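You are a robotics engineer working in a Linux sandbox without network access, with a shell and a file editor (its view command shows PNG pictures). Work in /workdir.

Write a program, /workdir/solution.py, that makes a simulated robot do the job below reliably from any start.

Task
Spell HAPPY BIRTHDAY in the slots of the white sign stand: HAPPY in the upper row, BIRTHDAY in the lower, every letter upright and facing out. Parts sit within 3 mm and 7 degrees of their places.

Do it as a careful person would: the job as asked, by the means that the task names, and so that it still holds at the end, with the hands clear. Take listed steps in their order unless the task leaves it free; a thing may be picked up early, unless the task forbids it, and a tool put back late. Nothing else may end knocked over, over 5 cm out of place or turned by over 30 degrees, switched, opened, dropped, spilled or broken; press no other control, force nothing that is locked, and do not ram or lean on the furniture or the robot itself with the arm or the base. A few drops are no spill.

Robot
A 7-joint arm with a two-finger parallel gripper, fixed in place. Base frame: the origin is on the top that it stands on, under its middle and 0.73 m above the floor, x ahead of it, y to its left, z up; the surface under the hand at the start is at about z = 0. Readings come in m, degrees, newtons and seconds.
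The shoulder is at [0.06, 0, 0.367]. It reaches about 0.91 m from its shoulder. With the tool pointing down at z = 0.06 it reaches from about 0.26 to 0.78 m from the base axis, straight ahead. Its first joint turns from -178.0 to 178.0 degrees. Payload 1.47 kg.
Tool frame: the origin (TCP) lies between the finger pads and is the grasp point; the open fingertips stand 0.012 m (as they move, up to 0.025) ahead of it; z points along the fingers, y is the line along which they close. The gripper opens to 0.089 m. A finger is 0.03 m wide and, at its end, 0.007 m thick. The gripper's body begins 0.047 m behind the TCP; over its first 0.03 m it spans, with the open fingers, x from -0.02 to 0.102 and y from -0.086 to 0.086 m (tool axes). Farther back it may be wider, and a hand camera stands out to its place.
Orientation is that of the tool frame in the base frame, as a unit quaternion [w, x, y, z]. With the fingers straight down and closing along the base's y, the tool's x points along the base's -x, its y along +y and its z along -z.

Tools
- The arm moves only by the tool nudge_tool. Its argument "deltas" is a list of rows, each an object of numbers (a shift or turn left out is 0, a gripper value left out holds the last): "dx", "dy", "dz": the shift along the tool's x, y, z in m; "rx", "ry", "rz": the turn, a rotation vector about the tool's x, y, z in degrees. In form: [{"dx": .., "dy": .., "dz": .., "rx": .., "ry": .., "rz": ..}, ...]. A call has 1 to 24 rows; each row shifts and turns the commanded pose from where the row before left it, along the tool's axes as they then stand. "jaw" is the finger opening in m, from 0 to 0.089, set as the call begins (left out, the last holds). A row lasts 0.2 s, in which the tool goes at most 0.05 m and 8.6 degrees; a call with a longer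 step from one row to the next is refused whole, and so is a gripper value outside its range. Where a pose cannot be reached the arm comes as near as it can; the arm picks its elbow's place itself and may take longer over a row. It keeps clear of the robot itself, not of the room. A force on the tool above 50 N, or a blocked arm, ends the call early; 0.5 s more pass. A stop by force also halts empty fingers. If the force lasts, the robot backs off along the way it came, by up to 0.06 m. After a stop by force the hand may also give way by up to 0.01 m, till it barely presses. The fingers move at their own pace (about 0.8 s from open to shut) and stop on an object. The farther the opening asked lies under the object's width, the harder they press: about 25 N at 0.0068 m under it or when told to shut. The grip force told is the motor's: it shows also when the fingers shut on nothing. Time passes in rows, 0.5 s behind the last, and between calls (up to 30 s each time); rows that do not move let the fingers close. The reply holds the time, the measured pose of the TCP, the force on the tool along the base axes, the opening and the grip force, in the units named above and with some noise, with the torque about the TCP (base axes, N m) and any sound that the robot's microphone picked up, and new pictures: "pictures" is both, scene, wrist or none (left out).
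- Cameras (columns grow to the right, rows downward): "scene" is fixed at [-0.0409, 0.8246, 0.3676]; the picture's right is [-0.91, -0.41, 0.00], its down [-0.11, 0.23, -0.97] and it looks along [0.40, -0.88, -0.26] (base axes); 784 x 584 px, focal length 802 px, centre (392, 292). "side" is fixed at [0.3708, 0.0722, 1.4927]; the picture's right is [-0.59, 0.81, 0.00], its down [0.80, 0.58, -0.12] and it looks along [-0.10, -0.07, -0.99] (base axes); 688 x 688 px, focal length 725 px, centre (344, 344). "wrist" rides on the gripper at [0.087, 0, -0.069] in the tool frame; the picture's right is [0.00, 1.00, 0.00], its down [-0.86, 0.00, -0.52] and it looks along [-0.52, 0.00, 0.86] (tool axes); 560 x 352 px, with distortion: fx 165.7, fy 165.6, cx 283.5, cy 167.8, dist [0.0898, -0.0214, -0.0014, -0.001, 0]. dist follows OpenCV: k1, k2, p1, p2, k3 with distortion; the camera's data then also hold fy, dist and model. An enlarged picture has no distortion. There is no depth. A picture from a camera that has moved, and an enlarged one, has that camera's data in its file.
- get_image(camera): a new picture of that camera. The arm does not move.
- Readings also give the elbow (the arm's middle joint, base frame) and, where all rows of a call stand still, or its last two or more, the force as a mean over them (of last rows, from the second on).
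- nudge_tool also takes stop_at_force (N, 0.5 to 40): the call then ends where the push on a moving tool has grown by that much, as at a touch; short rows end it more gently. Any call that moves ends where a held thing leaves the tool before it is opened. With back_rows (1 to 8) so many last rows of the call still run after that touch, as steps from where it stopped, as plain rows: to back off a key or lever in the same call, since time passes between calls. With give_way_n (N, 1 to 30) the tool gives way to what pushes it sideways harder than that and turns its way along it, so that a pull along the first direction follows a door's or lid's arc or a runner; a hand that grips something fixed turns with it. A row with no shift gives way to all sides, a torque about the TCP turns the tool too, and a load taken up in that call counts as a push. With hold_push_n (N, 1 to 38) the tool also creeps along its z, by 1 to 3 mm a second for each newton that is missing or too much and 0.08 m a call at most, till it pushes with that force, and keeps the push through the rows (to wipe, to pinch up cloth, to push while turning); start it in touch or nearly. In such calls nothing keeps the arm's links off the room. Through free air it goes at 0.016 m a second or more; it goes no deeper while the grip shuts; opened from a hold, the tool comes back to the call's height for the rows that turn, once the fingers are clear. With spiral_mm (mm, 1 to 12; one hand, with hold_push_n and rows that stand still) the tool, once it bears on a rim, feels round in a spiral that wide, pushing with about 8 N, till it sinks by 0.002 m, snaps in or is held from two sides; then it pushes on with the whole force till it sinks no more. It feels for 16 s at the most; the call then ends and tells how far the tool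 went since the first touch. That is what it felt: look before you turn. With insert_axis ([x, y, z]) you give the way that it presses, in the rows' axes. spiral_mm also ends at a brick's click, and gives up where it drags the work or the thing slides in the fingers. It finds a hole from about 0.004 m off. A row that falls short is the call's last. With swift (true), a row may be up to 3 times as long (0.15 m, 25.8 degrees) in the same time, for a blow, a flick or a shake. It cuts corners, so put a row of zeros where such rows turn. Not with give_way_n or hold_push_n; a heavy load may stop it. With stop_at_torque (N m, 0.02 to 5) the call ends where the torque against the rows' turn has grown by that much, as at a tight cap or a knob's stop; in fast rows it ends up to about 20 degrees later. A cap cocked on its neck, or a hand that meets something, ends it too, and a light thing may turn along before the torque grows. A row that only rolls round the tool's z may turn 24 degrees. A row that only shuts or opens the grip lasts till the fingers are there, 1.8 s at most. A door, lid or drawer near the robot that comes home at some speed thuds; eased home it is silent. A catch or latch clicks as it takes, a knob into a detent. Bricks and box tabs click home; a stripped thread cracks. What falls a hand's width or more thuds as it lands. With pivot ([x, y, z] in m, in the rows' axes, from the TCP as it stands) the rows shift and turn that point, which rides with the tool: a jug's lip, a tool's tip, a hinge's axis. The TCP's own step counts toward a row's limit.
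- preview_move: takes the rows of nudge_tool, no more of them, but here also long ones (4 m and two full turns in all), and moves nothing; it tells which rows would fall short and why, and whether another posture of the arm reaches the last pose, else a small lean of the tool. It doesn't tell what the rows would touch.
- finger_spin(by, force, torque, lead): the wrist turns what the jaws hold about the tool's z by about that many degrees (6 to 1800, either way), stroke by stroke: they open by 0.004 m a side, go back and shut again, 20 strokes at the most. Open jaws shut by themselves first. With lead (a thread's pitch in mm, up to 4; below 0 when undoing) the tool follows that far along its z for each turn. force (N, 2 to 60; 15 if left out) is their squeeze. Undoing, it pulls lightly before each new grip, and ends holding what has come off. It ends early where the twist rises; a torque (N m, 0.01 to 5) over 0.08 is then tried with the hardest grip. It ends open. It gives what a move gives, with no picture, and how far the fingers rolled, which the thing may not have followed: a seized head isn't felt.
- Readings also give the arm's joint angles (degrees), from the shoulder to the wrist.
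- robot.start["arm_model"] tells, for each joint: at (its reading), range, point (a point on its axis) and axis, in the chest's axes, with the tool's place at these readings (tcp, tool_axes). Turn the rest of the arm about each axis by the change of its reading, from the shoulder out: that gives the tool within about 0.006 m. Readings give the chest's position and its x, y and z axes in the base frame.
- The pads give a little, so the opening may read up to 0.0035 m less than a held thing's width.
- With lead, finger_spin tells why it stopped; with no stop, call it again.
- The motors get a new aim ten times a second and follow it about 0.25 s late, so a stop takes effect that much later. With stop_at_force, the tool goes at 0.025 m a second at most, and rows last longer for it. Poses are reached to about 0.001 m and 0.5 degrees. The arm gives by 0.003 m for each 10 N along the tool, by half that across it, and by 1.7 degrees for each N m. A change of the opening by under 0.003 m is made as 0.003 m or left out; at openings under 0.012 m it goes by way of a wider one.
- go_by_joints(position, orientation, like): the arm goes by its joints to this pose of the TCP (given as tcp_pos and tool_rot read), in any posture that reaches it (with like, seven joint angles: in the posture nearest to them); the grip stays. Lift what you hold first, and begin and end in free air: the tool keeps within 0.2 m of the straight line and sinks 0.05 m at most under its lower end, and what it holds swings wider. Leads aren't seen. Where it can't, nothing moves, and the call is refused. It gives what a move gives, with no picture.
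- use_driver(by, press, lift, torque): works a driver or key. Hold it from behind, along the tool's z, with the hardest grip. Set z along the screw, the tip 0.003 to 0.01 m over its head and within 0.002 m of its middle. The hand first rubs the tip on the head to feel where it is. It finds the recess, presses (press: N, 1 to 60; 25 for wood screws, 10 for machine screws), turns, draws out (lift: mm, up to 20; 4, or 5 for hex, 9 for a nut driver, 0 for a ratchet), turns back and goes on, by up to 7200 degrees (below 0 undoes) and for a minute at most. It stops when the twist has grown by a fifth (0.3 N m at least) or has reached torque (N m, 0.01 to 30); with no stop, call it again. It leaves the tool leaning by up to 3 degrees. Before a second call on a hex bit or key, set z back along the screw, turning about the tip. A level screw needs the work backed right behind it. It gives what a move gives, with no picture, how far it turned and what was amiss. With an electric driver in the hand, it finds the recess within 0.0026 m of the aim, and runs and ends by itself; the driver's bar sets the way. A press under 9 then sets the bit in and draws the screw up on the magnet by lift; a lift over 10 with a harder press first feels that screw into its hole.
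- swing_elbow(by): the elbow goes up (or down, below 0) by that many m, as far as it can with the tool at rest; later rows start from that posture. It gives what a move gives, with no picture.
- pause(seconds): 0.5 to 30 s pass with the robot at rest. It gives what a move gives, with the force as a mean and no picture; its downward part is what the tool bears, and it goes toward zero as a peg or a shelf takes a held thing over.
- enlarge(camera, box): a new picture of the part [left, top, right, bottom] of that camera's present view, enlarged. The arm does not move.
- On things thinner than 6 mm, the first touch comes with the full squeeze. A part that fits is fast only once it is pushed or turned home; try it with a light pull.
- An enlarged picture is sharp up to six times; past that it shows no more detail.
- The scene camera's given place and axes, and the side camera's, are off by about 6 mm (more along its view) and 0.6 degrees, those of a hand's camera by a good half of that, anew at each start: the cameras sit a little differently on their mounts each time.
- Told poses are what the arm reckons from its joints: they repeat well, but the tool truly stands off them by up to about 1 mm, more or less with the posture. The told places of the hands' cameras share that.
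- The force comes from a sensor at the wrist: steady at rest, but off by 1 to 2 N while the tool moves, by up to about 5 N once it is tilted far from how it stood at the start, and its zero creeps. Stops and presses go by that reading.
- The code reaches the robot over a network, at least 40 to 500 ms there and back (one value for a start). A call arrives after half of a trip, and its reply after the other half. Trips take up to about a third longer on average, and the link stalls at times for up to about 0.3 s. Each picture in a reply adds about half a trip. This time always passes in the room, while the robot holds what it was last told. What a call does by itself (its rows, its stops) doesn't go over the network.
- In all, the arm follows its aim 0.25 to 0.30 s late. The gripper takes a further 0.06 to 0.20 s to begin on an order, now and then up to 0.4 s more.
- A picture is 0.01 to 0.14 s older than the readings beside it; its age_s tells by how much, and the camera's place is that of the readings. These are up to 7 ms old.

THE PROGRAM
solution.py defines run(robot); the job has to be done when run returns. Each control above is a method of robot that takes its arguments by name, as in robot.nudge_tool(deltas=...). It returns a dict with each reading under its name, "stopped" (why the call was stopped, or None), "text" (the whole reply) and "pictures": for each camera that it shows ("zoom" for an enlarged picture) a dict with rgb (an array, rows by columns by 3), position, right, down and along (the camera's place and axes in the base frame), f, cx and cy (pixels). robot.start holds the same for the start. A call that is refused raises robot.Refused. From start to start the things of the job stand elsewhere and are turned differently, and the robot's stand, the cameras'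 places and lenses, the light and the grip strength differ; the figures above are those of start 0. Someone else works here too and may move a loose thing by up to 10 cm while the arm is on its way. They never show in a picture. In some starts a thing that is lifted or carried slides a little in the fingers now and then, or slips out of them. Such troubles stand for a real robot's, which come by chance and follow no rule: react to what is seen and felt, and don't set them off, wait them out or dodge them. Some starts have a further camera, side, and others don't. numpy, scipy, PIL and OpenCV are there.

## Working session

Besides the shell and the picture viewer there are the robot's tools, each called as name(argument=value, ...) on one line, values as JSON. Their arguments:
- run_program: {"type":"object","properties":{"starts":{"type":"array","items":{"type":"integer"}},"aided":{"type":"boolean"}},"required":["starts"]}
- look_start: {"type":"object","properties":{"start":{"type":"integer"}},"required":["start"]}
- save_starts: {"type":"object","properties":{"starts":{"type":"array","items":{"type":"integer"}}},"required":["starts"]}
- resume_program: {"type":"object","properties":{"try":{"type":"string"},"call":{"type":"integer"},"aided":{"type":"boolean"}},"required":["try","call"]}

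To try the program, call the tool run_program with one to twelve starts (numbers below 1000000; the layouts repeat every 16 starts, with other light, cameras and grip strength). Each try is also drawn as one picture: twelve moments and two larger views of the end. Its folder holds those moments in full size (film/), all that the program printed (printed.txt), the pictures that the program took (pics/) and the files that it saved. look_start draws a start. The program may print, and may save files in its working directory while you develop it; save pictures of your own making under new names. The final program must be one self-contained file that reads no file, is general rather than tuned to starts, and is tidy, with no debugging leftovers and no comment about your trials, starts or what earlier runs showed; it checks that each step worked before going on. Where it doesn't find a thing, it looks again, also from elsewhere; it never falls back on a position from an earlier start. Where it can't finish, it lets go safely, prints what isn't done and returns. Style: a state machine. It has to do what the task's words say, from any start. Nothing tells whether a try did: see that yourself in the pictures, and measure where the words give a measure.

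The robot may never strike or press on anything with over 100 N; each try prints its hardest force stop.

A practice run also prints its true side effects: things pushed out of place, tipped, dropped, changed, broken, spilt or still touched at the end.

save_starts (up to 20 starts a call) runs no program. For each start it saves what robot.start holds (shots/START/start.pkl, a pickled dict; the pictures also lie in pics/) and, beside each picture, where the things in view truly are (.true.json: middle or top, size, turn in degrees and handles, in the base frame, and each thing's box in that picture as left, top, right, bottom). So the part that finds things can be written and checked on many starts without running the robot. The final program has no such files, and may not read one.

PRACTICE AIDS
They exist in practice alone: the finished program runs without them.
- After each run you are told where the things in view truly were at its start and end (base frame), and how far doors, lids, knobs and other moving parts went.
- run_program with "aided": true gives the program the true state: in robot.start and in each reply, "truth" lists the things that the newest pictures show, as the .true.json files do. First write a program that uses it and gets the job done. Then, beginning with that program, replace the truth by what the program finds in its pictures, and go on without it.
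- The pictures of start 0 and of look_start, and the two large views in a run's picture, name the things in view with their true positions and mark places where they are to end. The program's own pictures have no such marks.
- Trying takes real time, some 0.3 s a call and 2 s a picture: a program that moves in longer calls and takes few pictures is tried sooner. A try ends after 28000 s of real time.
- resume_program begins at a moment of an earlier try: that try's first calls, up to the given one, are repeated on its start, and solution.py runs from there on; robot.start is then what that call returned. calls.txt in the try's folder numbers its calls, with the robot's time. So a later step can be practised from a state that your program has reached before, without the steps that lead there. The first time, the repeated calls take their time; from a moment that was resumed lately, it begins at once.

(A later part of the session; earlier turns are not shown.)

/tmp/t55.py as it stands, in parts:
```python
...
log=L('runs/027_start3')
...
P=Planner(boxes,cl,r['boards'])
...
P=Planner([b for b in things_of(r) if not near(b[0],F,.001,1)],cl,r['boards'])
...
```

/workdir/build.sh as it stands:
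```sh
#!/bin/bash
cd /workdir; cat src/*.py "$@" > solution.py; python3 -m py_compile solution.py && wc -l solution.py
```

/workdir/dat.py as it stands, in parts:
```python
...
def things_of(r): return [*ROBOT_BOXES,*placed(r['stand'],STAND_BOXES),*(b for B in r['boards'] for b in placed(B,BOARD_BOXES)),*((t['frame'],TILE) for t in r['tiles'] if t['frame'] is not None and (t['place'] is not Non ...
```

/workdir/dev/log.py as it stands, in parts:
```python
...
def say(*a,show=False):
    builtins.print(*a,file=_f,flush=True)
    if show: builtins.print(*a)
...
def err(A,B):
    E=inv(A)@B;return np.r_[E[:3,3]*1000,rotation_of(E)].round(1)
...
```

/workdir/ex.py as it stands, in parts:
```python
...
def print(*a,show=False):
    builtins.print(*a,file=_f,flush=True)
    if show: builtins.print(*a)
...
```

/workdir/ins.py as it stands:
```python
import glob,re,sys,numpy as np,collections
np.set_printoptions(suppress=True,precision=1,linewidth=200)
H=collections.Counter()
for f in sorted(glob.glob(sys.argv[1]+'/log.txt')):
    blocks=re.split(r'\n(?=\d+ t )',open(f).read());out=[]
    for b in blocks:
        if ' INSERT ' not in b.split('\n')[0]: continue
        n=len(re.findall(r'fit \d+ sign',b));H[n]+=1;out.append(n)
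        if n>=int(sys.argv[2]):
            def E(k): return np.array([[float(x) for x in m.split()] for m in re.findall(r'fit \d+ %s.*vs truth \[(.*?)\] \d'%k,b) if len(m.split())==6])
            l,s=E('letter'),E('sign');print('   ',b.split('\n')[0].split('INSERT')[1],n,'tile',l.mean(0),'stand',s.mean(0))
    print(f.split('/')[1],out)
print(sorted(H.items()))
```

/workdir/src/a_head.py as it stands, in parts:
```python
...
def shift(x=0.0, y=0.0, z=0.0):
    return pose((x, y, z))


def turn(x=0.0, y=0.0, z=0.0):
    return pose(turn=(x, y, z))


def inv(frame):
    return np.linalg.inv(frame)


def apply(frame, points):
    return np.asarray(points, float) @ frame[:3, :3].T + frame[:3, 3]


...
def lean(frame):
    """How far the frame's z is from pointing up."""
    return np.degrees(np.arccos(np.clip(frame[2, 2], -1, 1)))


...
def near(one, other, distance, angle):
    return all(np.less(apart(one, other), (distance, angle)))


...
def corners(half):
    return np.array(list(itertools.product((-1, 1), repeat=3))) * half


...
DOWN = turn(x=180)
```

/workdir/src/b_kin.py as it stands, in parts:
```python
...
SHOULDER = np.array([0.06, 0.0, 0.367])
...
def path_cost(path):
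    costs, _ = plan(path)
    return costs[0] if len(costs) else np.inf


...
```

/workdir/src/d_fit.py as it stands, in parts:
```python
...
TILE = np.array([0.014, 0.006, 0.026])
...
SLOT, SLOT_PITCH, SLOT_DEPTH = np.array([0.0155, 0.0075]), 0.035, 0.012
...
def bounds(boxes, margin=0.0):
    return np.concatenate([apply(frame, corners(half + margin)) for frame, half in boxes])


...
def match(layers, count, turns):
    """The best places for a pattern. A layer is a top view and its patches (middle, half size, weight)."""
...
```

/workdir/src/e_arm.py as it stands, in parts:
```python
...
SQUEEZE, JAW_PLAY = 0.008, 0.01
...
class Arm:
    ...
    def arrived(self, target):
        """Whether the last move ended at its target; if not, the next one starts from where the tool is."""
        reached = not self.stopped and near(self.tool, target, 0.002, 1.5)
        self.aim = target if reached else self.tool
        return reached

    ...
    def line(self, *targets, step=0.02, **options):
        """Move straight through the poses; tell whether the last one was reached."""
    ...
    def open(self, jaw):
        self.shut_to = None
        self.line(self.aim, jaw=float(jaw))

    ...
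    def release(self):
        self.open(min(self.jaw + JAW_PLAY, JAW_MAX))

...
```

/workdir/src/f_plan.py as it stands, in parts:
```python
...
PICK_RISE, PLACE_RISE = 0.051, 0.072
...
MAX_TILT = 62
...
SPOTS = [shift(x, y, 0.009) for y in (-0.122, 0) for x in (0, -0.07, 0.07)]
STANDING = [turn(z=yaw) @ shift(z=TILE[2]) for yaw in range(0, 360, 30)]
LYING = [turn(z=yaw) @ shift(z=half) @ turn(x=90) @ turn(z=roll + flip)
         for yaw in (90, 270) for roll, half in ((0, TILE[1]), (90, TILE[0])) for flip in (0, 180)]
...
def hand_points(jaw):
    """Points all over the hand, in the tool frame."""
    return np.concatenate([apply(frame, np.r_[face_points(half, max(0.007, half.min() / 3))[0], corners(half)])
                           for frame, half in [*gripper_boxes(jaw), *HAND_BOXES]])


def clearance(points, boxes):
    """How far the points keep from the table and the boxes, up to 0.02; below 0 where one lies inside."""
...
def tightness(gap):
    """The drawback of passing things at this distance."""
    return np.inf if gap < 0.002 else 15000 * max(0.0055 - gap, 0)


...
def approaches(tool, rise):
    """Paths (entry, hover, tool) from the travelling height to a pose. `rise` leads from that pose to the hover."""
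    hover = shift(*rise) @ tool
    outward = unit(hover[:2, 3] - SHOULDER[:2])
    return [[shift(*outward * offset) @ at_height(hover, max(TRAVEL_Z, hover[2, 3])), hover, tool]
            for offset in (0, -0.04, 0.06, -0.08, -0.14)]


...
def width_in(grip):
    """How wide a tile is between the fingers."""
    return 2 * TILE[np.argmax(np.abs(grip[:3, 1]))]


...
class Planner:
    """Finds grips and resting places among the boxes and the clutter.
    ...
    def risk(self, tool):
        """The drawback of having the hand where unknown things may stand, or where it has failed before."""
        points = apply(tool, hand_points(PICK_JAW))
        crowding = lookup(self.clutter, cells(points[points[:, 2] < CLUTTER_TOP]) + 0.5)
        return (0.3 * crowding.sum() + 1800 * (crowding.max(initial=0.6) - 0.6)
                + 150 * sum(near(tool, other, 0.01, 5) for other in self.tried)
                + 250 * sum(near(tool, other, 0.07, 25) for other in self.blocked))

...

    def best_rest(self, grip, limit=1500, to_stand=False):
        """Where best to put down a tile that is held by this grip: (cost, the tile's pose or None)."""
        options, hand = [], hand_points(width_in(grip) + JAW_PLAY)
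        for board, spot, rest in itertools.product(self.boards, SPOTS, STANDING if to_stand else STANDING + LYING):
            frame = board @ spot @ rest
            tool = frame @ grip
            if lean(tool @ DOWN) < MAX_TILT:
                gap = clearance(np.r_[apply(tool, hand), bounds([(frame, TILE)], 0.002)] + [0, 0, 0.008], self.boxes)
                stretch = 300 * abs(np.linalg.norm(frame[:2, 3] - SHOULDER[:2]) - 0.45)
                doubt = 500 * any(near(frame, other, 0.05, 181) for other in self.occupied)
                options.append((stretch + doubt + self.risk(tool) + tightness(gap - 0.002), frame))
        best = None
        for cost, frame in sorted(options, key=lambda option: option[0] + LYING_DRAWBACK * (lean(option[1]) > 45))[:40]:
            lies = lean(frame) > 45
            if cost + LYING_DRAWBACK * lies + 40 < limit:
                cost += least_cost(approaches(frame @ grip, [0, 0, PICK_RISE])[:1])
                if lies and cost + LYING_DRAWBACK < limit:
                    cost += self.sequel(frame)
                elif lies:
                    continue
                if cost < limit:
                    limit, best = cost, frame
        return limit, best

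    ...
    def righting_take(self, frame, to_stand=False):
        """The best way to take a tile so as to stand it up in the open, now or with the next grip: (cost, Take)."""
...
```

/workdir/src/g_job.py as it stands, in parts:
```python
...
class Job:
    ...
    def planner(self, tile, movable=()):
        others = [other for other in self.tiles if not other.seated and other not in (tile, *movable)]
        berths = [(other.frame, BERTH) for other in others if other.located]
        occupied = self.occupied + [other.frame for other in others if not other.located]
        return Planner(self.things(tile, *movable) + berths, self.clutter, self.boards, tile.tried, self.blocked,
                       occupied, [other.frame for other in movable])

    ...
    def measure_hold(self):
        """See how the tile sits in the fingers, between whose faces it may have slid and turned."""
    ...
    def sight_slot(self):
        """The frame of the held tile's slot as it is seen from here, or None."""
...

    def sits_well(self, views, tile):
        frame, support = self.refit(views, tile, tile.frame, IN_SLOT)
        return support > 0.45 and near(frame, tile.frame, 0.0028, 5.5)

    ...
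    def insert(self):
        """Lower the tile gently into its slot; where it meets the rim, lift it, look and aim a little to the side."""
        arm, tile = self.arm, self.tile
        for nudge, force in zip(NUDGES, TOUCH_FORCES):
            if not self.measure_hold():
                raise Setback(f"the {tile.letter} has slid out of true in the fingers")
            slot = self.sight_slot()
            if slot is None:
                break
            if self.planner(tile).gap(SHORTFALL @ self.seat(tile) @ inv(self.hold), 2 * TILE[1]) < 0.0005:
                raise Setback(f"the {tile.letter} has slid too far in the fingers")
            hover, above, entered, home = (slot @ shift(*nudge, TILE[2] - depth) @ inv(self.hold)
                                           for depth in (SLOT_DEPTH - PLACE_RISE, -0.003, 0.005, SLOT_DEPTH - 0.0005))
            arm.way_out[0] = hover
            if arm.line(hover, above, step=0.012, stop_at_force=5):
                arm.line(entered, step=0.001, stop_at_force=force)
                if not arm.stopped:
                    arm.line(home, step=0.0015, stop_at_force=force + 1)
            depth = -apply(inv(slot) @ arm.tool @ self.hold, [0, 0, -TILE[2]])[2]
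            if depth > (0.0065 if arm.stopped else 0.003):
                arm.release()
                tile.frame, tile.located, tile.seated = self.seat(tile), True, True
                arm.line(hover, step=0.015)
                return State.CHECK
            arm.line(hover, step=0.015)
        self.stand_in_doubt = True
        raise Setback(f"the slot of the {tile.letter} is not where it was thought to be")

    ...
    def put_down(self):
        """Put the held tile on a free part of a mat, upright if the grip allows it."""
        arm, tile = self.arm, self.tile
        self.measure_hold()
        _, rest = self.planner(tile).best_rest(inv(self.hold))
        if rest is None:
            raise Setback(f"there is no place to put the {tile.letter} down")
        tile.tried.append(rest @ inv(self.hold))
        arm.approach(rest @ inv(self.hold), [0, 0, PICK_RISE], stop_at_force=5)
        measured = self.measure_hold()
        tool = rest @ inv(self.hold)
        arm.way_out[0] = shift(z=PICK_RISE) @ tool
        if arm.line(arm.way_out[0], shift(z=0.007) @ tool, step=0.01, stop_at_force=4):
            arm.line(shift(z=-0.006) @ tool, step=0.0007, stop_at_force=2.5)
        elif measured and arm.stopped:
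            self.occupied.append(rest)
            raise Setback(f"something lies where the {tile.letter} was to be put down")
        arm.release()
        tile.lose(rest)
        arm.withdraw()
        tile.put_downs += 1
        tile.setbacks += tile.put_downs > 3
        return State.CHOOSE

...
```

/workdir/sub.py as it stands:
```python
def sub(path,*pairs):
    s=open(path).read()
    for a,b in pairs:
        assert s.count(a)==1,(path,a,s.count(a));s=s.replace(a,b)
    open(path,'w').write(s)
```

View /workdir/v/m.png

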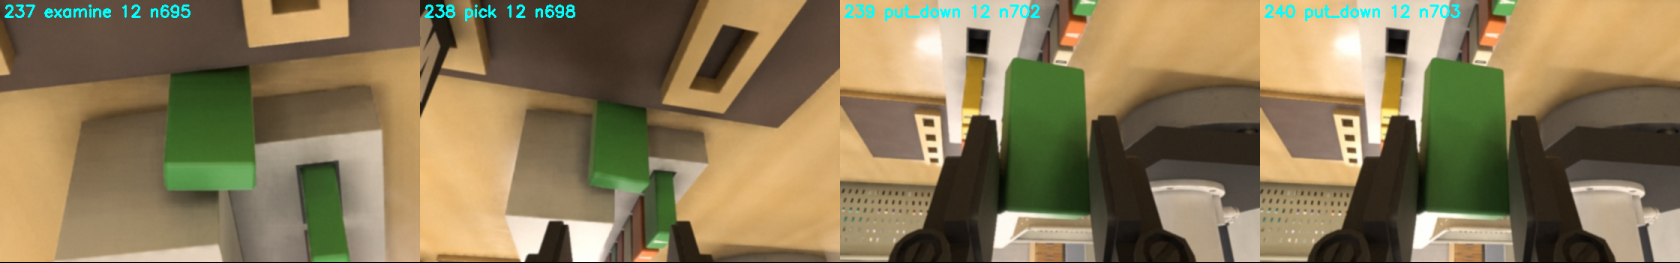

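```bash
cd /workdir && cat > /tmp/e2.py <<'EOF'
from sub import sub
s=open('src/f_plan.py').read()
a=s.index('    def best_rest(');b=s.index('        best = None\n        for cost, frame in sorted(options')
s=s[:a]+'''    def free_rests(self, grip, ways):
        """The poses on the mats in which a tile that is held by this grip may be put down: (drawback, pose)."""
        hand = hand_points(width_in(grip) + JAW_PLAY)
        for board, spot, way in itertools.product(self.boards, SPOTS, ways):
            frame = board @ spot @ way
            tool = frame @ grip
            gap = clearance(np.r_[apply(tool, hand), bounds([(frame, TILE)], 0.002)] + [0, 0, 0.008], self.boxes)
            stretch = 300 * abs(np.linalg.norm(frame[:2, 3] - SHOULDER[:2]) - 0.45)
            doubt = 500 * any(near(frame, other, 0.05, 181) for other in self.occupied)
            yield stretch + doubt + self.risk(tool) + tightness(gap - 0.002), frame

    def any_rest(self, grip, held):
        """Where to put a tile down just as it is held, without tilting the hand: its pose, or None."""
        way = shift(*-held[:3, 3]) @ held
        low = apply(way, np.r_[apply(grip, hand_points(width_in(grip) + JAW_PLAY)), corners(TILE)])[:, 2].min()
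        options = self.free_rests(grip, [turn(z=yaw) @ shift(z=-low) @ way for yaw in range(0, 360, 30)])
        return next((frame for cost, frame in sorted(options, key=first)
                     if cost < np.inf and path_cost(approaches(frame @ grip, [0, 0, PICK_RISE])[0]) < 300), None)

    def best_rest(self, grip, limit=1500, to_stand=False):
        """Where best to put down a tile that is held by this grip: (cost, the tile's pose or None)."""
        ways = STANDING if to_stand else STANDING + LYING
        options = self.free_rests(grip, [way for way in ways if lean(way @ grip @ DOWN) < MAX_TILT])
'''+s[b:]
open('src/f_plan.py','w').write(s)
sub('src/g_job.py',
("""        _, rest = self.planner(tile).best_rest(inv(self.hold))
        if rest is None:
""","""        planner = self.planner(tile)
        _, rest = planner.best_rest(inv(self.hold))
        if rest is None:
            rest = planner.any_rest(inv(self.hold), arm.tool @ self.hold)
        if rest is None:
"""))
EOF
python3 /tmp/e2.py && ./build.sh && cat >> /tmp/t55.py <<'EOF'
print('====')
r=log[240];P=Planner(things_of(r),cl,r['boards']);t=time.time();R=P.any_rest(grip,r['tool']@r['hold']);print(R,time.time()-t)
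c,take=P.righting_take(R);g=inv(take.gripped)@take.tool;print(c,lean(g@DOWN),err(take.gripped,R),time.time()-t)
EOF
python3 - < /tmp/t55.py | sed -n '/====/,$p'; python3 ins.py 'runs/027_*' 3
```

```text
1786 solution.py
====
[[-0.61 -0.79 -0.02  0.44]
 [-0.79  0.61  0.    0.21]
 [ 0.01  0.02 -1.    0.03]
 [ 0.    0.    0.    1.  ]] 0.2525923252105713
515.2136742235234 120.00000000000001 [-0. -0. -0. -0.  0.  0.] 8.370177030563354
     1 [ -33.  -22.   -3.  177.   -2.   25. -119.] 6 tile [-1.3 -0.8  0.1  0.3  0.8 -0. ] stand [-1.2 -0.7  0.1  0.   0.  -0.1]
     6 [ -57.    2.   -3.  153.   -0.   25. -145.] 3 tile [-1.  -0.3  0.8 -0.   0.5 -0.1] stand [-0.5 -0.8  0.2  0.  -0.  -0.1]
     8 [ -30.  -18.   -3.  164.   -1.   34. -116.] 3 tile [-1.  -0.4 -0.5 -0.1  0.1 -0.1] stand [-0.5 -1.  -0.5  0.   0.  -0.2]
027_start12 [1, 6, 1, 1, 1, 1, 3, 1, 3, 1, 1, 1, 2]
     0 [  8.   2.  -6. 155. 161. -25. 108.] 3 tile [-1.3  1.   0.2  0.   0.6  0.2] stand [-0.5  1.4  0.1 -0.1 -0.2  0.4]
     1 [ 26. -48. -70. 174. -66.  50. -73.] 12 tile [-0.2 -0.   0.4 -0.  -0.2 -0.1] stand [ 0.6 -0.4  0.2 -0.  -0.1  0.1]
     4 [-43. -11.  -0. 168.  -1.  23.  46.] 6 tile [ 1.8  0.4  0.6 -0.  -0.   0.2] stand [0.6 0.7 0.3 0.  0.1 0.1]
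     11 [ -33.   -9.   -5.  156.   -2.   34. -128.] 12 tile [ 0.   0.6  0.1 -0.2  0.1  0. ] stand [ 0.2  0.9 -0.3 -0.1  0.   0. ]
027_start3 [3, 12, 2, 2, 6, 1, 1, 1, 1, 1, 1, 12]
     0 [-57.   3.   1. 151.  -0.  26. -66.] 3 tile [-0.4  0.9  0.2  0.1 -0.7  0.2] stand [-0.1  0.9  0.7 -0.1  0.   0.6]
     3 [-28.  21.  -6. 123. -18.  55. 148.] 3 tile [-0.7 -0.   2.1 -0.2  0.7 -0.2] stand [ 0.1 -0.2  0.7  0.1  0.   0.5]
027_start41 [3, 1, 1, 3, 1, 1, 1, 1, 1, 1, 1, 1, 1]
     0 [ 69.  12.   3. 139.  -1.  29. 166.] 3 tile [-0.2 -0.7  0.2 -0.2 -0.2 -0.3] stand [-0.4 -2.2  0.2 -0.1  0.  -0.3]
     2 [ 67.   2.   2. 153.   0.  25. 162.] 3 tile [-0.8 -0.8 -0.2 -0.1 -0.2 -0.1] stand [-0.5 -1.2  0.   0.1  0.1 -0.2]
     9 [ 54.  -5.   5. 151.   1.  34. 152.] 3 tile [-1.4 -0.2 -0.8  0.1 -0.1 -0.2] stand [-1.2 -0.6  0.   0.1  0.  -0.1]
027_start8 [3, 2, 3, 1, 1, 1, 1, 1, 1, 3, 2, 1, 1]
[(1, 34), (2, 5), (3, 8), (6, 2), (12, 2)]
```

```bash
cd /workdir && grep -n "INSERT 11\|INSERT 1 " runs/027_start3/log.txt; python3 - <<'EOF'
import re
t=open('runs/027_start3/log.txt').read()
for b in re.split(r'\n(?=\d+ t )',t):
    if re.match(r'\d+ t \S+ INSERT (11|1) ',b):
        for l in b.split('\n'):
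            l=re.sub(r' +',' ',l);l=re.sub(r'stopped in row (\d+): .*? \[',r'row \1 [',l);l=re.sub(r'fit \d+ (\w+) 1 sup (\S+) moved \[.*?\] vs truth',r'\1 \2',l);print(l[:110])
EOF
```

```text
41:86 t 185.6 INSERT 1 [ 26. -48. -70. 174. -66.  50. -73.]
348:582 t 1193.1 INSERT 11 [ -33.   -9.   -5.  156.   -2.   34. -128.]
86 t 185.6 INSERT 1 [ 26. -48. -70. 174. -66. 50. -73.]
 letter 1.00 [ 0.2 -0. 0.5 -0.1 -0. -0.3] 0
 sign 1.00 [ 0.3 -0.4 -0.2 -0. -0. 0.1] 0
 90 nudge_tool row 6 [0.2591, -0.0872, 0.0734] F [-0.6, -0.5, 1.0] T [0.0, 0.0, 0.01] 0.012
 letter 1.00 [-0.6 -0.5 0.1 0. -0.4 -0.3] 0
 sign 1.00 [ 0.4 -0.7 -0. -0.1 -0.1 0. ] 0
 95 nudge_tool row 7 [0.2581, -0.0876, 0.0728] F [-0.1, 0.1, -0.5] T [0.04, -0.04, 0.01] 0.012
 letter 1.00 [-0.1 -0.2 0.5 0. -0.1 0.1] 0
 sign 1.00 [ 0.5 -0.5 0.1 -0. -0.1 0.1] 0
 short 99 [-1.6 -1.4 0.8 -0. 0. -0. ] [ 55. -17. -103. 172. -74. 17. -65.] time_s: 205.9 tcp_pos: [0.2566, -0.
 letter 0.96 [ 0.3 0.1 0.3 0. -0.1 0.1] 0
 sign 1.00 [ 0.7 -0.5 0.3 -0. -0.1 0.1] 0
 104 nudge_tool row 7 [0.259, -0.0868, 0.0728] F [-0.5, -0.3, -0.6] T [0.01, 0.02, 0.01] 0.012
 letter 1.00 [-0.5 0.1 0.8 -0.2 -0.2 -0.6] 0
 sign 1.00 [ 0.5 -0.1 0.3 -0.1 -0.1 0.1] 0
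 109 nudge_tool row 6 [0.2576, -0.0875, 0.0726] F [0.5, -0.2, -0.5] T [0.01, -0.02, 0.01] 0.012
 letter 1.00 [ 0.7 -0.2 1.2 0.2 -0.3 -0.1] 0
 sign 1.00 [ 1.1 -0.1 0.4 -0. -0.1 0.2] 0
 114 nudge_tool row 7 [0.2587, -0.0877, 0.0724] F [0.2, 0.5, -0.2] T [0.04, -0.01, 0.01] 0.012
 letter 1.00 [ 0. -0.3 -0.1 -0.2 -0.6 -0.1] 1
 sign 1.00 [ 0.8 -0.6 0.1 -0. -0.1 0.1] 0
 119 nudge_tool row 5 [0.2583, -0.0901, 0.0739] F [0.0, 0.0, -0.1] T [0.0, 0.01, 0.01] 0.012
 letter 1.00 [ 0.2 0.1 -0.6 -0.1 0.2 -0. ] 1
 sign 1.00 [ 0.5 -0.4 0.1 -0. -0.1 0.1] 0
 124 nudge_tool row 5 [0.2585, -0.0853, 0.0735] F [-2.5, -1.4, 9.5] T [0.09, 0.09, 0.03] 0.012
 letter 0.85 [ 0.1 0.2 0.2 -0.1 -0.5 -0.3] 1
 letter 1.00 [-1.2 0.4 1. -0. 0. -0.2] 1
 sign 1.00 [ 0.6 -0.5 0. -0. -0.1 0. ] 0
 129 nudge_tool row 6 [0.2589, -0.089, 0.0735] F [-0.2, 0.0, -0.3] T [-0.02, -0.03, 0.01] 0.012
 letter 1.00 [-0.2 -0.3 0.5 -0.3 -1.8 0. ] 2
 sign 1.00 [ 0.5 -0.5 0.4 -0.1 -0.1 0.1] 0
 134 nudge_tool row 7 [0.2576, -0.0873, 0.0719] F [1.1, 0.1, 0.5] T [-0.03, -0.09, 0.02] 0.012
 letter 1.00 [-1.3 0.4 0.9 0.2 0.6 -0. ] 1
 sign 1.00 [ 0.6 -0.3 0.1 0. -0.1 0.1] 0
 139 nudge_tool row 4 [0.2562, -0.0897, 0.0731] F [0.0, -0.2, -0.1] T [0.02, 0.01, 0.01] 0.012
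 letter 1.00 [ 0.2 0. -0.1 -0. 0.7 -0. ] 1
 sign 1.00 [ 0.5 -0.3 0.3 -0. -0.1 0. ] 0
582 t 1193.1 INSERT 11 [ -33. -9. -5. 156. -2. 34. -128.]
 letter 1.00 [-0.1 0.8 0.2 -0.4 1.4 0.2] 2
 sign 0.99 [ 0.2 0.9 -0.5 -0.1 -0. 0.1] 0
 586 nudge_tool row 7 [0.3218, -0.2078, 0.1142] F [-0.5, -0.1, 0.4] T [0.02, -0.06, 0.02] 0.012
 letter 1.00 [-0.1 0.8 -0.2 -0.4 0.1 -0.3] 0
 sign 1.00 [ 0.2 1.1 -0.2 -0.1 -0. 0.1] 0
 591 nudge_tool row 7 [0.3221, -0.2078, 0.1141] F [-0.6, 0.5, 0.3] T [-0.04, -0.08, 0.01] 0.012
 letter 1.00 [ 0.3 0.4 0.3 -0.2 -0.1 0.2] 0
 sign 1.00 [ 0.6 0.9 -0.4 -0.1 0. 0. ] 0
 596 nudge_tool row 7 [0.3219, -0.2079, 0.1143] F [-0.6, 0.0, 0.6] T [0.02, -0.06, 0.01] 0.012
 letter 1.00 [ 0.4 0.6 0.5 -0.2 0.1 0.3] 0
 sign 0.99 [ 0.5 1. -0.2 -0.1 -0. 0. ] 0
 601 nudge_tool row 7 [0.3222, -0.2079, 0.1139] F [-0.4, -0.1, 0.1] T [0.0, -0.05, 0.0] 0.012
 letter 1.00 [-0.4 0.7 0.5 -0.5 -0.3 -0.2] 0
 sign 1.00 [ 0.2 1.3 -0.1 -0. 0. 0.1] 0
 606 nudge_tool row 7 [0.3211, -0.2083, 0.1145] F [-0.6, -0.1, 0.1] T [0.01, -0.09, 0.01] 0.012
 letter 1.00 [-0.4 0.5 -0.2 -0.1 0.2 -0.2] 0
 sign 1.00 [ 0.3 0.8 -0.4 -0.1 0. 0. ] 0
 611 nudge_tool row 7 [0.3221, -0.208, 0.1144] F [-0.7, 0.3, 0.2] T [0.02, -0.04, 0.0] 0.012
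 letter 1.00 [0.1 0.7 0.1 0. 0. 0.3] 0
 sign 1.00 [ 0.2 1.2 -0.2 -0.1 -0. 0. ] 0
 616 nudge_tool row 5 [0.3211, -0.209, 0.1155] F [-0.6, -0.2, -0.1] T [0.01, -0.08, 0.0] 0.012
 letter 1.00 [ 0.2 0.4 -0.2 -0.2 0.1 -0.1] 0
 sign 1.00 [ 0. 0.9 -0.1 -0.1 0. 0. ] 0
 621 nudge_tool row 8 [0.3225, -0.2066, 0.1142] F [-0.8, -0.2, 0.4] T [0.0, -0.1, 0.0] 0.012
 letter 1.00 [ 0.5 0.6 0. -0.2 0.1 -0.1] 0
 sign 0.99 [ 0.4 1.2 -0.1 -0.1 0. 0. ] 0
 626 nudge_tool row 6 [0.3227, -0.209, 0.1154] F [-0.5, 0.3, 0.0] T [-0.04, -0.07, 0.01] 0.012
 letter 1.00 [-0.5 0.7 -0.2 -0.2 0. -0.1] 0
 sign 0.99 [-0. 0.6 -0.6 -0.1 0. 0. ] 0
 631 nudge_tool row 7 [0.3211, -0.2075, 0.1138] F [0.1, -0.3, -0.3] T [0.02, -0.13, 0.02] 0.012
 letter 0.92 [ 0.4 0.4 0.4 -0.5 0.3 0. ] 0
 sign 0.99 [ 0.1 0.7 -0.2 -0.1 0. 0.1] 0
 636 nudge_tool row 7 [0.3197, -0.208, 0.1155] F [-0.5, -0.1, 0.2] T [0.02, -0.07, 0.0] 0.012
 letter 1.00 [-0.2 0.7 -0.1 0. -0.3 0.5] 0
 sign 0.99 [ 0.1 0.4 -0. -0.2 0. 0.1] 0
```

```bash
cd /workdir && cat ins.py; python3 ins.py 'runs/023_*' 20 | tail -14;python3 ins.py 'runs/025_*' 20 | tail -5; python3 ins.py 'runs/026_*' 20 | tail -7; sed -n 86,96p runs/027_start3/calls.txt; ls runs/027_start3; head -c 600 runs/027_start3/printed.txt
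```

```text
import glob,re,sys,numpy as np,collections
np.set_printoptions(suppress=True,precision=1,linewidth=200)
H=collections.Counter()
for f in sorted(glob.glob(sys.argv[1]+'/log.txt')):
    blocks=re.split(r'\n(?=\d+ t )',open(f).read());out=[]
    for b in blocks:
        if ' INSERT ' not in b.split('\n')[0]: continue
        n=len(re.findall(r'fit \d+ sign',b));H[n]+=1;out.append(n)
        if n>=int(sys.argv[2]):
            def E(k): return np.array([[float(x) for x in m.split()] for m in re.findall(r'fit \d+ %s.*vs truth \[(.*?)\] \d'%k,b) if len(m.split())==6])
            l,s=E('letter'),E('sign');print('   ',b.split('\n')[0].split('INSERT')[1],n,'tile',l.mean(0),'stand',s.mean(0))
    print(f.split('/')[1],out)
print(sorted(H.items()))
023_start32 [8, 1, 3, 1, 3, 1, 1, 1, 1, 1, 1, 1, 1]
023_start33 [2, 5, 3, 1, 3, 1, 3, 3, 2, 1, 3, 3, 2, 1]
023_start34 [1, 4, 1, 1, 1, 1, 2, 1, 1, 1, 1, 3, 1]
023_start35 [1, 1, 1, 2, 1, 4, 3, 3, 8, 4, 3, 3, 3]
023_start36 [16, 1, 2, 1, 3, 1, 1, 6, 1, 3, 1, 1, 4, 1]
023_start37 [3, 1, 1, 1, 2, 2, 2, 3, 1, 3, 1, 2, 2]
023_start38 [3, 3, 3, 3, 1, 1, 3, 5, 1, 1, 1, 1, 1]
023_start39 [2, 1, 1, 1, 3, 3, 3, 3, 3, 3, 1, 1, 3]
023_start42 [4, 3, 3, 3, 1, 1, 3, 2, 3, 3, 3, 1, 3]
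023_start45 [16, 1, 1, 1, 2, 1, 1, 3, 1, 3, 1, 1, 1, 1]
023_start46 [1, 1, 3, 1, 1, 3, 1, 1, 16, 1, 1, 3, 1, 3]
023_start47 [8, 1, 1, 3, 1, 1, 1, 8, 3, 1, 3, 10, 3]
[(1, 81), (2, 14), (3, 49), (4, 5), (5, 2), (6, 1), (8, 4), (10, 1), (16, 3)]
025_start19 [1, 1, 1, 1, 3, 1, 2, 1, 8, 1, 4, 1, 5]
025_start24 [1, 2, 2, 1, 4, 4, 3, 1, 1, 2, 1, 17, 16, 1, 1, 6, 6]
025_start27 [3, 7, 5, 1, 3, 1, 1, 1, 1, 1, 2, 2, 1, 2, 12]
025_start28 [3, 3, 3, 1, 2, 1, 1, 1, 1, 1, 2, 1, 1, 3, 1]
[(1, 31), (2, 9), (3, 8), (4, 3), (5, 2), (6, 2), (7, 1), (8, 1), (12, 1), (16, 1), (17, 1)]
026_start12 [1, 2, 1, 3, 1, 2, 2, 1, 1, 2, 1, 1, 1, 2]
026_start3 [3, 1, 11, 2, 1, 1, 2, 1, 3, 1, 1, 2, 1, 2]
026_start40 [1, 2, 2, 1, 5, 3, 1, 2, 1, 1, 2, 3, 2]
026_start41 [1, 2, 3, 1, 1, 1, 2, 1, 2, 1, 1, 2, 1, 1]
026_start43 [1, 2, 1, 3, 1, 1, 1, 2, 3, 2, 2, 1, 1]
026_start8 [1, 2, 2, 1, 2, 1, 1, 1, 2, 1]
[(1, 42), (2, 26), (3, 8), (5, 1), (11, 1)]
86 186.2 s enlarge
87 189.6 s nudge_tool
88 191.6 s nudge_tool
89 193.3 s nudge_tool
90 193.6 s enlarge
91 193.9 s enlarge
92 197.3 s nudge_tool
93 199.3 s nudge_tool
94 201.9 s nudge_tool
95 202.1 s enlarge
96 202.5 s enlarge
calls.txt
film
film.png
log.pkl
log.txt
pics
printed.txt
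solution.py
CARRY: test
CARRY: test
CARRY: test
CARRY: test
  !! 702 put_down 12 Setback there is no place to put the Y down [ 0.3  -0.35  0.19]
PUT_DOWN: there is no place to put the Y down
  !! 703 put_down 12 Setback there is no place to put the Y down [ 0.3  -0.35  0.19]
PUT_DOWN: there is no place to put the Y down
  !! 704 put_down 12 Setback there is no place to put the Y down [ 0.3  -0.35  0.19]
PUT_DOWN: there is no place to put the Y down
  !! 705 put_down 12 Setback there is no place to put the Y down [ 0.3  -0.35  0.19]
PUT_DOWN: there is no place to put the Y down
  !! 706 put_down 12 Setback
```

```bash
cd /workdir && cat > dev/instest.py <<'EOF'

_ins0=Job.insert;TESTED=set()
def _ins(s):
    arm,tile=s.arm,s.tile
    if tile.place in TESTED: return _ins0(s)
    TESTED.add(tile.place);G['state']='instest'
    for variant in np.roll([0,1,2],tile.place):
        if not s.measure_hold(): break
        slot=s.sight_slot()
        if slot is None: break
        hover,above,entered=(slot@shift(0,0,TILE[2]-d)@inv(s.hold) for d in (SLOT_DEPTH-PLACE_RISE,-.003,.005))
        arm.way_out[0]=hover
        def where(): return (apply(inv(slot)@arm.tool@s.hold,[0,0,-TILE[2]])*1000).round(2)
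        arm.line(hover,above,step=.012,stop_at_force=5);w=[where()];arm.aim=above
        if variant==1:
            d=shift(*(slot[:3,:3]@(-w[0]*[1,1,0]/1000)));entered=d@entered
            arm.line(shift(z=-.001)@d@above,step=.001);w.append(where());arm.aim=shift(z=-.001)@d@above
        arm.line(entered,step=.001,stop_at_force=3,**({'give_way_n':1.5} if variant==2 else {}));w.append(where());res=[not arm.stopped]
        for _ in range(2):
            if arm.stopped and w[-1][2]<-.7:
                arm.line(shift(z=-.005-w[-1][2]/1000)@arm.aim,step=.001,stop_at_force=3);w.append(where());res.append(not arm.stopped)
        say('TRIAL',tile.place,variant,res,*w)
        arm.line(shift(z=.01)@arm.aim,hover,step=.01)
    return _ins0(s)
Job.insert=_ins
EOF
./build.sh dev/log.py dev/instest.py
```

```text
1867 solution.py
```

run_program(starts=[3,39], aided=true)

```text
start 3: the program ran to its end; ended at 1090 s after 604 calls; force stops 0; side effects: none; picture: runs/028_start3/film.png
truly, at the start (base frame, m): sign stand middle [0.291, -0.173, 0.033], turned -89.0 degrees; letter tile middle [0.265, -0.511, 0.035], turned -90.0 degrees; letter tile middle [0.265, 0.047, 0.035], turned -90.0 degrees; letter tile middle [0.375, 0.233, 0.035], turned 90.0 degrees; letter tile middle [0.375, -0.449, 0.035], turned -90.0 degrees; letter tile middle [0.265, -0.387, 0.035], turned -90.0 degrees; letter tile middle [0.375, -0.573, 0.035], turned -90.0 degrees; letter tile middle [0.265, 0.171, 0.035], turned -90.0 degrees; letter tile middle [0.375, 0.109, 0.035], turned -90.0 degrees; letter tile middle [0.265, 0.233, 0.035], turned 90.0 degrees; letter tile middle [0.375, 0.047, 0.035], turned -90.0 degrees; letter tile middle [0.375, -0.511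, 0.035], turned -90.0 degrees; letter tile middle [0.265, -0.573, 0.035], turned -90.0 degrees; letter tile middle [0.375, 0.171, 0.035], turned -90.0 degrees; favour jar lid middle [0.565, -0.1, 0.081], turned 90.0 degrees; favour jar middle [0.565, -0.1, 0.043], turned 90.0 degrees
truly, at the end (base frame, m): sign stand middle [0.291, -0.173, 0.033], turned -89.0 degrees; letter tile middle [0.319, -0.102, 0.08], turned -89.0 degrees; letter tile middle [0.32, -0.137, 0.08], turned -89.0 degrees; letter tile middle [0.322, -0.207, 0.08], turned -89.0 degrees; letter tile middle [0.321, -0.172, 0.08], turned -89.0 degrees; letter tile middle [0.322, -0.242, 0.08], turned -89.0 degrees; letter tile middle [0.258, -0.051, 0.038], turned -89.0 degrees; letter tile middle [0.258, -0.086, 0.038], turned -89.0 degrees; letter tile middle [0.258, -0.12, 0.038], turned -89.0 degrees; letter tile middle [0.259, -0.156, 0.038], turned -89.0 degrees; letter tile middle [0.26, -0.19, 0.038], turned -89.0 degrees; letter tile middle [0.261, -0.225, 0.038], turned -89.0 degrees; letter tile middle [0.261, -0.261, 0.038], turned -89.0 degrees; letter tile middle [0.262, -0.295, 0.038], turned -89.0 degrees; spare letter middle [0.375, -0.387, 0.035], turned -90.0 degrees; favour jar lid middle [0.565, -0.1, 0.081], turned 90.0 degrees
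end 604 1090.0 13 []

start 39: the program ran to its end; ended at 981 s after 583 calls; force stops 0; side effects: none; picture: runs/028_start39/film.png
truly, at the start (base frame, m): sign stand middle [0.239, -0.223, 0.033], turned -95.0 degrees; letter tile middle [0.268, -0.576, 0.035], turned -88.0 degrees; letter tile middle [0.291, 0.0, 0.035], turned -90.0 degrees; letter tile middle [0.401, 0.186, 0.035], turned 90.0 degrees; letter tile middle [0.375, -0.51, 0.035], turned -88.0 degrees; letter tile middle [0.263, -0.452, 0.035], turned -88.0 degrees; letter tile middle [0.38, -0.634, 0.035], turned -88.0 degrees; letter tile middle [0.291, 0.124, 0.035], turned -90.0 degrees; letter tile middle [0.401, 0.062, 0.035], turned -90.0 degrees; letter tile middle [0.291, 0.186, 0.035], turned 90.0 degrees; letter tile middle [0.401, 0.0, 0.035], turned -90.0 degrees; letter tile middle [0.378, -0.572, 0.035], turned -88.0 degrees; letter tile middle [0.27, -0.638, 0.035], turned -88.0 degrees; letter tile middle [0.401, 0.124, 0.035], turned -90.0 degrees; spare letter middle [0.265, -0.514, 0.035], turned -88.0 degrees; right letter board middle [0.346, -0.542, 0.01], turned -88.0 degrees
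truly, at the end (base frame, m): sign stand middle [0.239, -0.223, 0.033], turned -95.0 degrees; letter tile middle [0.275, -0.156, 0.08], turned -95.0 degrees; letter tile middle [0.2, -0.307, 0.038], turned -95.0 degrees; letter tile middle [0.266, -0.26, 0.08], turned -95.0 degrees; letter tile middle [0.269, -0.226, 0.08], turned -95.0 degrees; letter tile middle [0.263, -0.296, 0.08], turned -96.0 degrees; letter tile middle [0.22, -0.098, 0.038], turned -95.0 degrees; letter tile middle [0.217, -0.133, 0.038], turned -95.0 degrees; letter tile middle [0.213, -0.168, 0.038], turned -95.0 degrees; letter tile middle [0.21, -0.202, 0.038], turned -95.0 degrees; letter tile middle [0.207, -0.237, 0.038], turned -95.0 degrees; letter tile middle [0.203, -0.272, 0.038], turned -95.0 degrees; letter tile middle [0.272, -0.191, 0.08], turned -95.0 degrees; letter tile middle [0.196, -0.342, 0.038], turned -95.0 degrees; spare letter middle [0.265, -0.514, 0.035], turned -88.0 degrees; spare letter middle [0.373, -0.448, 0.035], turned -88.0 degrees
end 583 980.5 13 []
```

```bash
cd /workdir && for r in 3 39; do grep -h TRIAL runs/028_start$r/log.txt | sort -k3,3n -k2,2n | sed 's/  */ /g; s/TRIAL //; s/True/T/g; s/False/F/g; s/\[ /[/g' | cut -c1-120; echo; done
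```

```text
0 0 [F] [-0.01 0.02 2.61] [-0.49 0.26 -0.19]
1 0 [F, F, F] [0.62 0.23 3.14] [0.22 0.53 -0.76] [0.12 0.53 -0.86] [0.02 0.44 -0.96]
2 0 [T] [-1.16 -0.03 2.02] [-0.01 -0.04 -5.48]
3 0 [F, T] [-0.39 -0.33 2.48] [0.26 0.32 -1.32] [0.53 -0.15 -4.91]
4 0 [T] [0.41 0.19 2.83] [0.19 0.41 -5.18]
5 0 [T] [-0.24 -0.11 3.8 ] [0.18 0.08 -3.7 ]
6 0 [T] [-0.23 -0.05 2.77] [0.08 0.27 -5.53]
7 0 [T] [-0.14 0.27 3.44] [-0.05 0.15 -4.96]
8 0 [F, T] [-0.05 -0.14 3.31] [0.27 0.27 -2.19] [0.38 0.27 -4.29]
9 0 [F, F, F] [0.06 0.32 3.03] [0.3 0.45 -2.07] [0.3 0.35 -2.17] [0.3 0.25 -2.17]
10 0 [T] [-0.08 -0.44 3.02] [-0.04 0.17 -4.48]
11 0 [T] [-0.11 -0.08 3.31] [0.1 -0.26 -5.19]
12 0 [T] [-0.16 -0.41 3.24] [0.63 -0.04 -5.06]
0 1 [T] [-0.12 0.03 3.45] [-0.03 -0.17 2.15] [-0.43 -0.22 -5.55]
1 1 [T] [0.76 -0.46 3.21] [-0.17 -0.11 2.02] [-0.26 -0.04 -4.88]
2 1 [F, T] [-0.1 0.79 3.12] [0.07 -0.71 1.92] [0.51 -0.38 -1.28] [0.63 0.06 -5.18]
3 1 [F, F, F] [0.13 0.05 2.92] [-0.77 0.33 2.12] [0.51 0.17 -1.58] [0.5 -0.33 -1.88] [0.41 -0.03 -3.58]
4 1 [F, T] [-0.29 -0.24 2.63] [0.32 0.35 1.63] [0.66 0.25 -0.87] [0.97 0.45 -4.67]
5 1 [F, T] [-0.37 -0.17 2.33] [-0.26 0.13 1.53] [0.35 0.42 -1.27] [0.36 0.42 -4.77]
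6 1 [T] [0.03 0.28 3.33] [0.82 -0.53 2.13] [0.54 -0.1 -5.27]
7 1 [T] [-0.66 -0.24 3.05] [0.74 -0.11 2.85] [0.46 0.11 -4.85]
8 1 [F, F, F] [-0.42 -0.34 3.05] [0.4 0.65 2.16] [0.2 0.26 -2.04] [0.2 0.16 -2.04] [0.2 0.16 -2.14]
9 1 [T] [-0.13 0.07 3.08] [-0.15 0.2 2.28] [-0.09 0.17 -5.02]
10 1 [T] [-0.85 -0.45 3.17] [-0.23 0.24 2.27] [-0.32 -0.05 -5.13]
11 1 [T] [0.53 0.8 3.15] [-0.4 -0.78 1.84] [-0.07 -0.28 -4.65]
12 1 [F, T] [-0.06 -0.21 2.73] [0.65 0.27 1.83] [0.29 0.08 -0.98] [0.26 0.49 -4.27]
0 2 [T] [-0.19 -0.05 2.2 ] [-0.42 0.06 -5.9 ]
1 2 [F, T] [-0.19 0.38 2.58] [-0.7 0.38 -0.82] [-0.41 0.37 -4.62]
2 2 [T] [-0.2 -0.39 2.51] [-0.28 0.02 -5.19]
3 2 [F, F, F] [-0.88 0.72 3.81] [-0.28 0.41 -1.09] [-0.08 0.5 -1.39] [0.16 0.57 -1.59]
4 2 [F, T] [-0.63 -0.64 2.67] [0.48 -0.79 -3.63] [0.38 -0.69 -5.03]
5 2 [T] [-0.18 0.39 4.04] [0.03 0.3 -4.46]
6 2 [T] [0.89 -0.61 2.6 ] [0.89 -0.4 -5. ]
7 2 [T] [0.29 0.52 3.25] [0. 0.13 -4.96]
8 2 [T] [0.29 0.54 2.97] [0.3 0.25 -4.63]
9 2 [T] [-0.55 -0.5 2.93] [-0.34 -0.13 -4.67]
10 2 [T] [-0.21 0.11 2.96] [0.02 0.32 -4.84]
11 2 [T] [0.11 -0.11 2.89] [0.53 -0.21 -5.41]
12 2 [T] [-0.65 0.33 3.45] [-0.29 0.59 -4.46]

0 0 [F, T] [0.11 -0.41 3.06] [0.43 -0.38 -2.14] [0.13 -0.4 -4.24]
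1 0 [F, F, F] [-0.27 -0.08 3.14] [0.21 0.17 -0.76] [-0.21 0.34 -1.16] [-0.21 0.34 -1.16]
2 0 [T] [0.04 0.01 3.98] [-0.16 0.01 -4.32]
3 0 [T] [0.42 0.3 3.16] [-0.04 0.25 -5.44]
4 0 [T] [-0.53 0.06 2.94] [0.16 0.24 -4.66]
5 0 [F, T] [-0.22 -1.12 3.1 ] [0.92 -0.31 -4.5 ] [0.92 -0.31 -4.5 ]
6 0 [T] [-0.42 0.28 3.49] [-0.13 0.41 -4.91]
7 0 [T] [-0.07 -0. 2.76] [0.05 -0.09 -5.74]
8 0 [F, F, F] [-0.24 -0.98 2.56] [0.67 0.21 -1.34] [0.57 0.2 -1.34] [0.56 0.3 -1.44]
9 0 [T] [0.07 -0.29 2.79] [0.14 0.23 -5.11]
10 0 [T] [0.22 -0.09 2.97] [0.23 0.01 -5.53]
11 0 [T] [-0.64 -0.31 3.33] [-0.14 -0.01 -4.97]
12 0 [T] [-0.17 0.36 3.41] [-0.21 -0.34 -4.89]
0 1 [T] [0.02 0.68 3.78] [-0.12 0.01 2.68] [-0.15 0.01 -4.73]
1 1 [F] [-0.05 -0.32 2.68] [1.26 0.8 1.49] [1.14 0.99 0.99]
2 1 [F, T] [0.51 0.82 2.66] [-0.55 -0.55 2.96] [0.1 -0.12 -1.44] [-0.08 0.06 -4.44]
3 1 [F, F, F] [-0.97 0.06 3.39] [0.51 0.39 2.09] [0.07 0.71 -1.41] [0.07 0.86 -1.41] [0.08 0.61 -1.51]
4 1 [T] [-0.67 -0.23 3.36] [0.92 0.01 2.16] [0.5 0.28 -4.34]
5 1 [F, F, F] [-0.95 -0.07 2.89] [0.77 0.17 2.2 ] [0.93 0.79 -1.6 ] [0.94 0.69 -1.7 ] [0.94 0.69 -1.7 ]
6 1 [T] [0.13 0.03 2.9 ] [0.12 0.23 1.7 ] [-0.02 0.72 -4.9 ]
7 1 [T] [-0.15 -0.41 2.66] [-0.26 -0.32 1.56] [0.5 0.45 -5.34]
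8 1 [F, F, F] [0.54 -0.48 2.74] [-0.49 1.04 1.94] [-0.26 0.76 -1.36] [-0.26 0.76 -1.46] [-0.25 0.66 -1.46]
9 1 [T] [-0.22 -0.1 2.65] [-0.11 -0.19 1.55] [0.08 0.03 -5.45]
10 1 [T] [0.17 -0.14 2.95] [0.26 -0.03 2.05] [-0.12 -0.27 -4.95]
11 1 [F, F, F] [0.03 -0.64 2.6 ] [0.01 0.76 1.8 ] [0.33 0.58 -0.9 ] [0.34 0.48 -1. ] [0.35 0.38 -1.1 ]
12 1 [T] [-0.49 -0.17 3.13] [0.42 -0.19 1.73] [-0.32 0.26 -5.37]
0 2 [T] [-0.46 -0.04 3.47] [-0.61 0.49 -4.63]
1 2 [F, T] [-0.41 0.75 2.58] [-0.49 0.46 -1.02] [-0.4 0.47 -4.42]
2 2 [T] [-1.17 -0.41 3.53] [-0.48 -0.26 -4.07]
3 2 [T] [0.2 0.32 3.19] [-0.37 0.18 -4.71]
4 2 [T] [-0.12 0.39 2.58] [0.02 0.1 -4.92]
5 2 [T] [-0.43 -0.93 2.87] [-0.29 -0.21 -5.03]
6 2 [F, F, F] [-0.16 0.38 3.14] [0.02 0.2 -0.96] [0.06 0.2 -0.96] [0.06 0.2 -1.06]
7 2 [T] [0.83 -0.46 3.22] [0.04 -0.33 -4.98]
8 2 [F, F, F] [0.19 -0.81 2.85] [0.17 -0.5 -1.75] [0.17 -0.5 -1.85] [0.07 -0.51 -1.85]
9 2 [T] [0.21 0. 2.59] [0.04 -0.31 -5.11]
10 2 [T] [0.11 0.21 2.62] [0.13 0.12 -5.28]
11 2 [T] [-0.27 0.08 2.93] [-0.16 0.1 -4.57]
12 2 [F, T] [-1.5 -0.22 2.83] [-0.37 0.08 -2.68] [-0.6 -0.03 -4.47]
```

```bash
cd /workdir && cat > /tmp/e3.py <<'EOF'
from sub import sub
sub('src/e_arm.py',("near(self.tool, target, 0.002, 1.5)","near(self.tool, target, 0.003, 2)"))
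s=open('src/g_job.py').read()
a=s.index('            hover, above, entered, home =');b=s.index('                arm.release()\n                tile.frame, tile.located, tile.seated = self.seat')
s=s[:a]+'''            hover, above = (slot @ shift(*nudge, TILE[2] + height) @ inv(self.hold)
                            for height in (PLACE_RISE - SLOT_DEPTH, 0.003))
            arm.way_out[0] = hover
            if arm.line(hover, above, step=0.012, stop_at_force=5) and self.push_in(slot, force):
'''+s[b:]
s=s.replace('''    def sits_well(self, views, tile):''','''    def push_in(self, slot, force):
        """Push the held tile down from just above a slot; tell whether it is deep enough to be let go.

        After a touch on the slot's bevel the hand gives way towards the middle, so a second push may go in.
        """
        arm = self.arm

        def depth(tool):
            return -apply(inv(slot) @ tool @ self.hold, [0, 0, -TILE[2]])[2]

        def push(to, step, limit):
            arm.line(shift(z=depth(arm.aim) - to) @ arm.aim, step=step, stop_at_force=limit)

        push(0.005, 0.001, force)
        if arm.stopped and depth(arm.tool) > 0.0007:
            push(0.006, 0.001, force)
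        if not arm.stopped:
            push(SLOT_DEPTH - 0.0005, 0.0015, force + 1)
        return depth(arm.tool) > (0.0065 if arm.stopped else 0.003)

    def sits_well(self, views, tile):''')
open('src/g_job.py','w').write(s)
EOF
python3 /tmp/e3.py && ./build.sh dev/log.py && sed -n '/def insert/,/def check/p' src/g_job.py
```

```text
1857 solution.py
    def insert(self):
        """Lower the tile gently into its slot; where it meets the rim, lift it, look and aim a little to the side."""
        arm, tile = self.arm, self.tile
        for nudge, force in zip(NUDGES, TOUCH_FORCES):
            if not self.measure_hold():
                raise Setback(f"the {tile.letter} has slid out of true in the fingers")
            slot = self.sight_slot()
            if slot is None:
                break
            if self.planner(tile).gap(SHORTFALL @ self.seat(tile) @ inv(self.hold), 2 * TILE[1]) < 0.0005:
                raise Setback(f"the {tile.letter} has slid too far in the fingers")
            hover, above = (slot @ shift(*nudge, TILE[2] + height) @ inv(self.hold)
                            for height in (PLACE_RISE - SLOT_DEPTH, 0.003))
            arm.way_out[0] = hover
            if arm.line(hover, above, step=0.012, stop_at_force=5) and self.push_in(slot, force):
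                arm.release()
                tile.frame, tile.located, tile.seated = self.seat(tile), True, True
                arm.line(hover, step=0.015)
                return State.CHECK
            arm.line(hover, step=0.015)
        self.stand_in_doubt = True
        raise Setback(f"the slot of the {tile.letter} is not where it was thought to be")

    def check(self):
```

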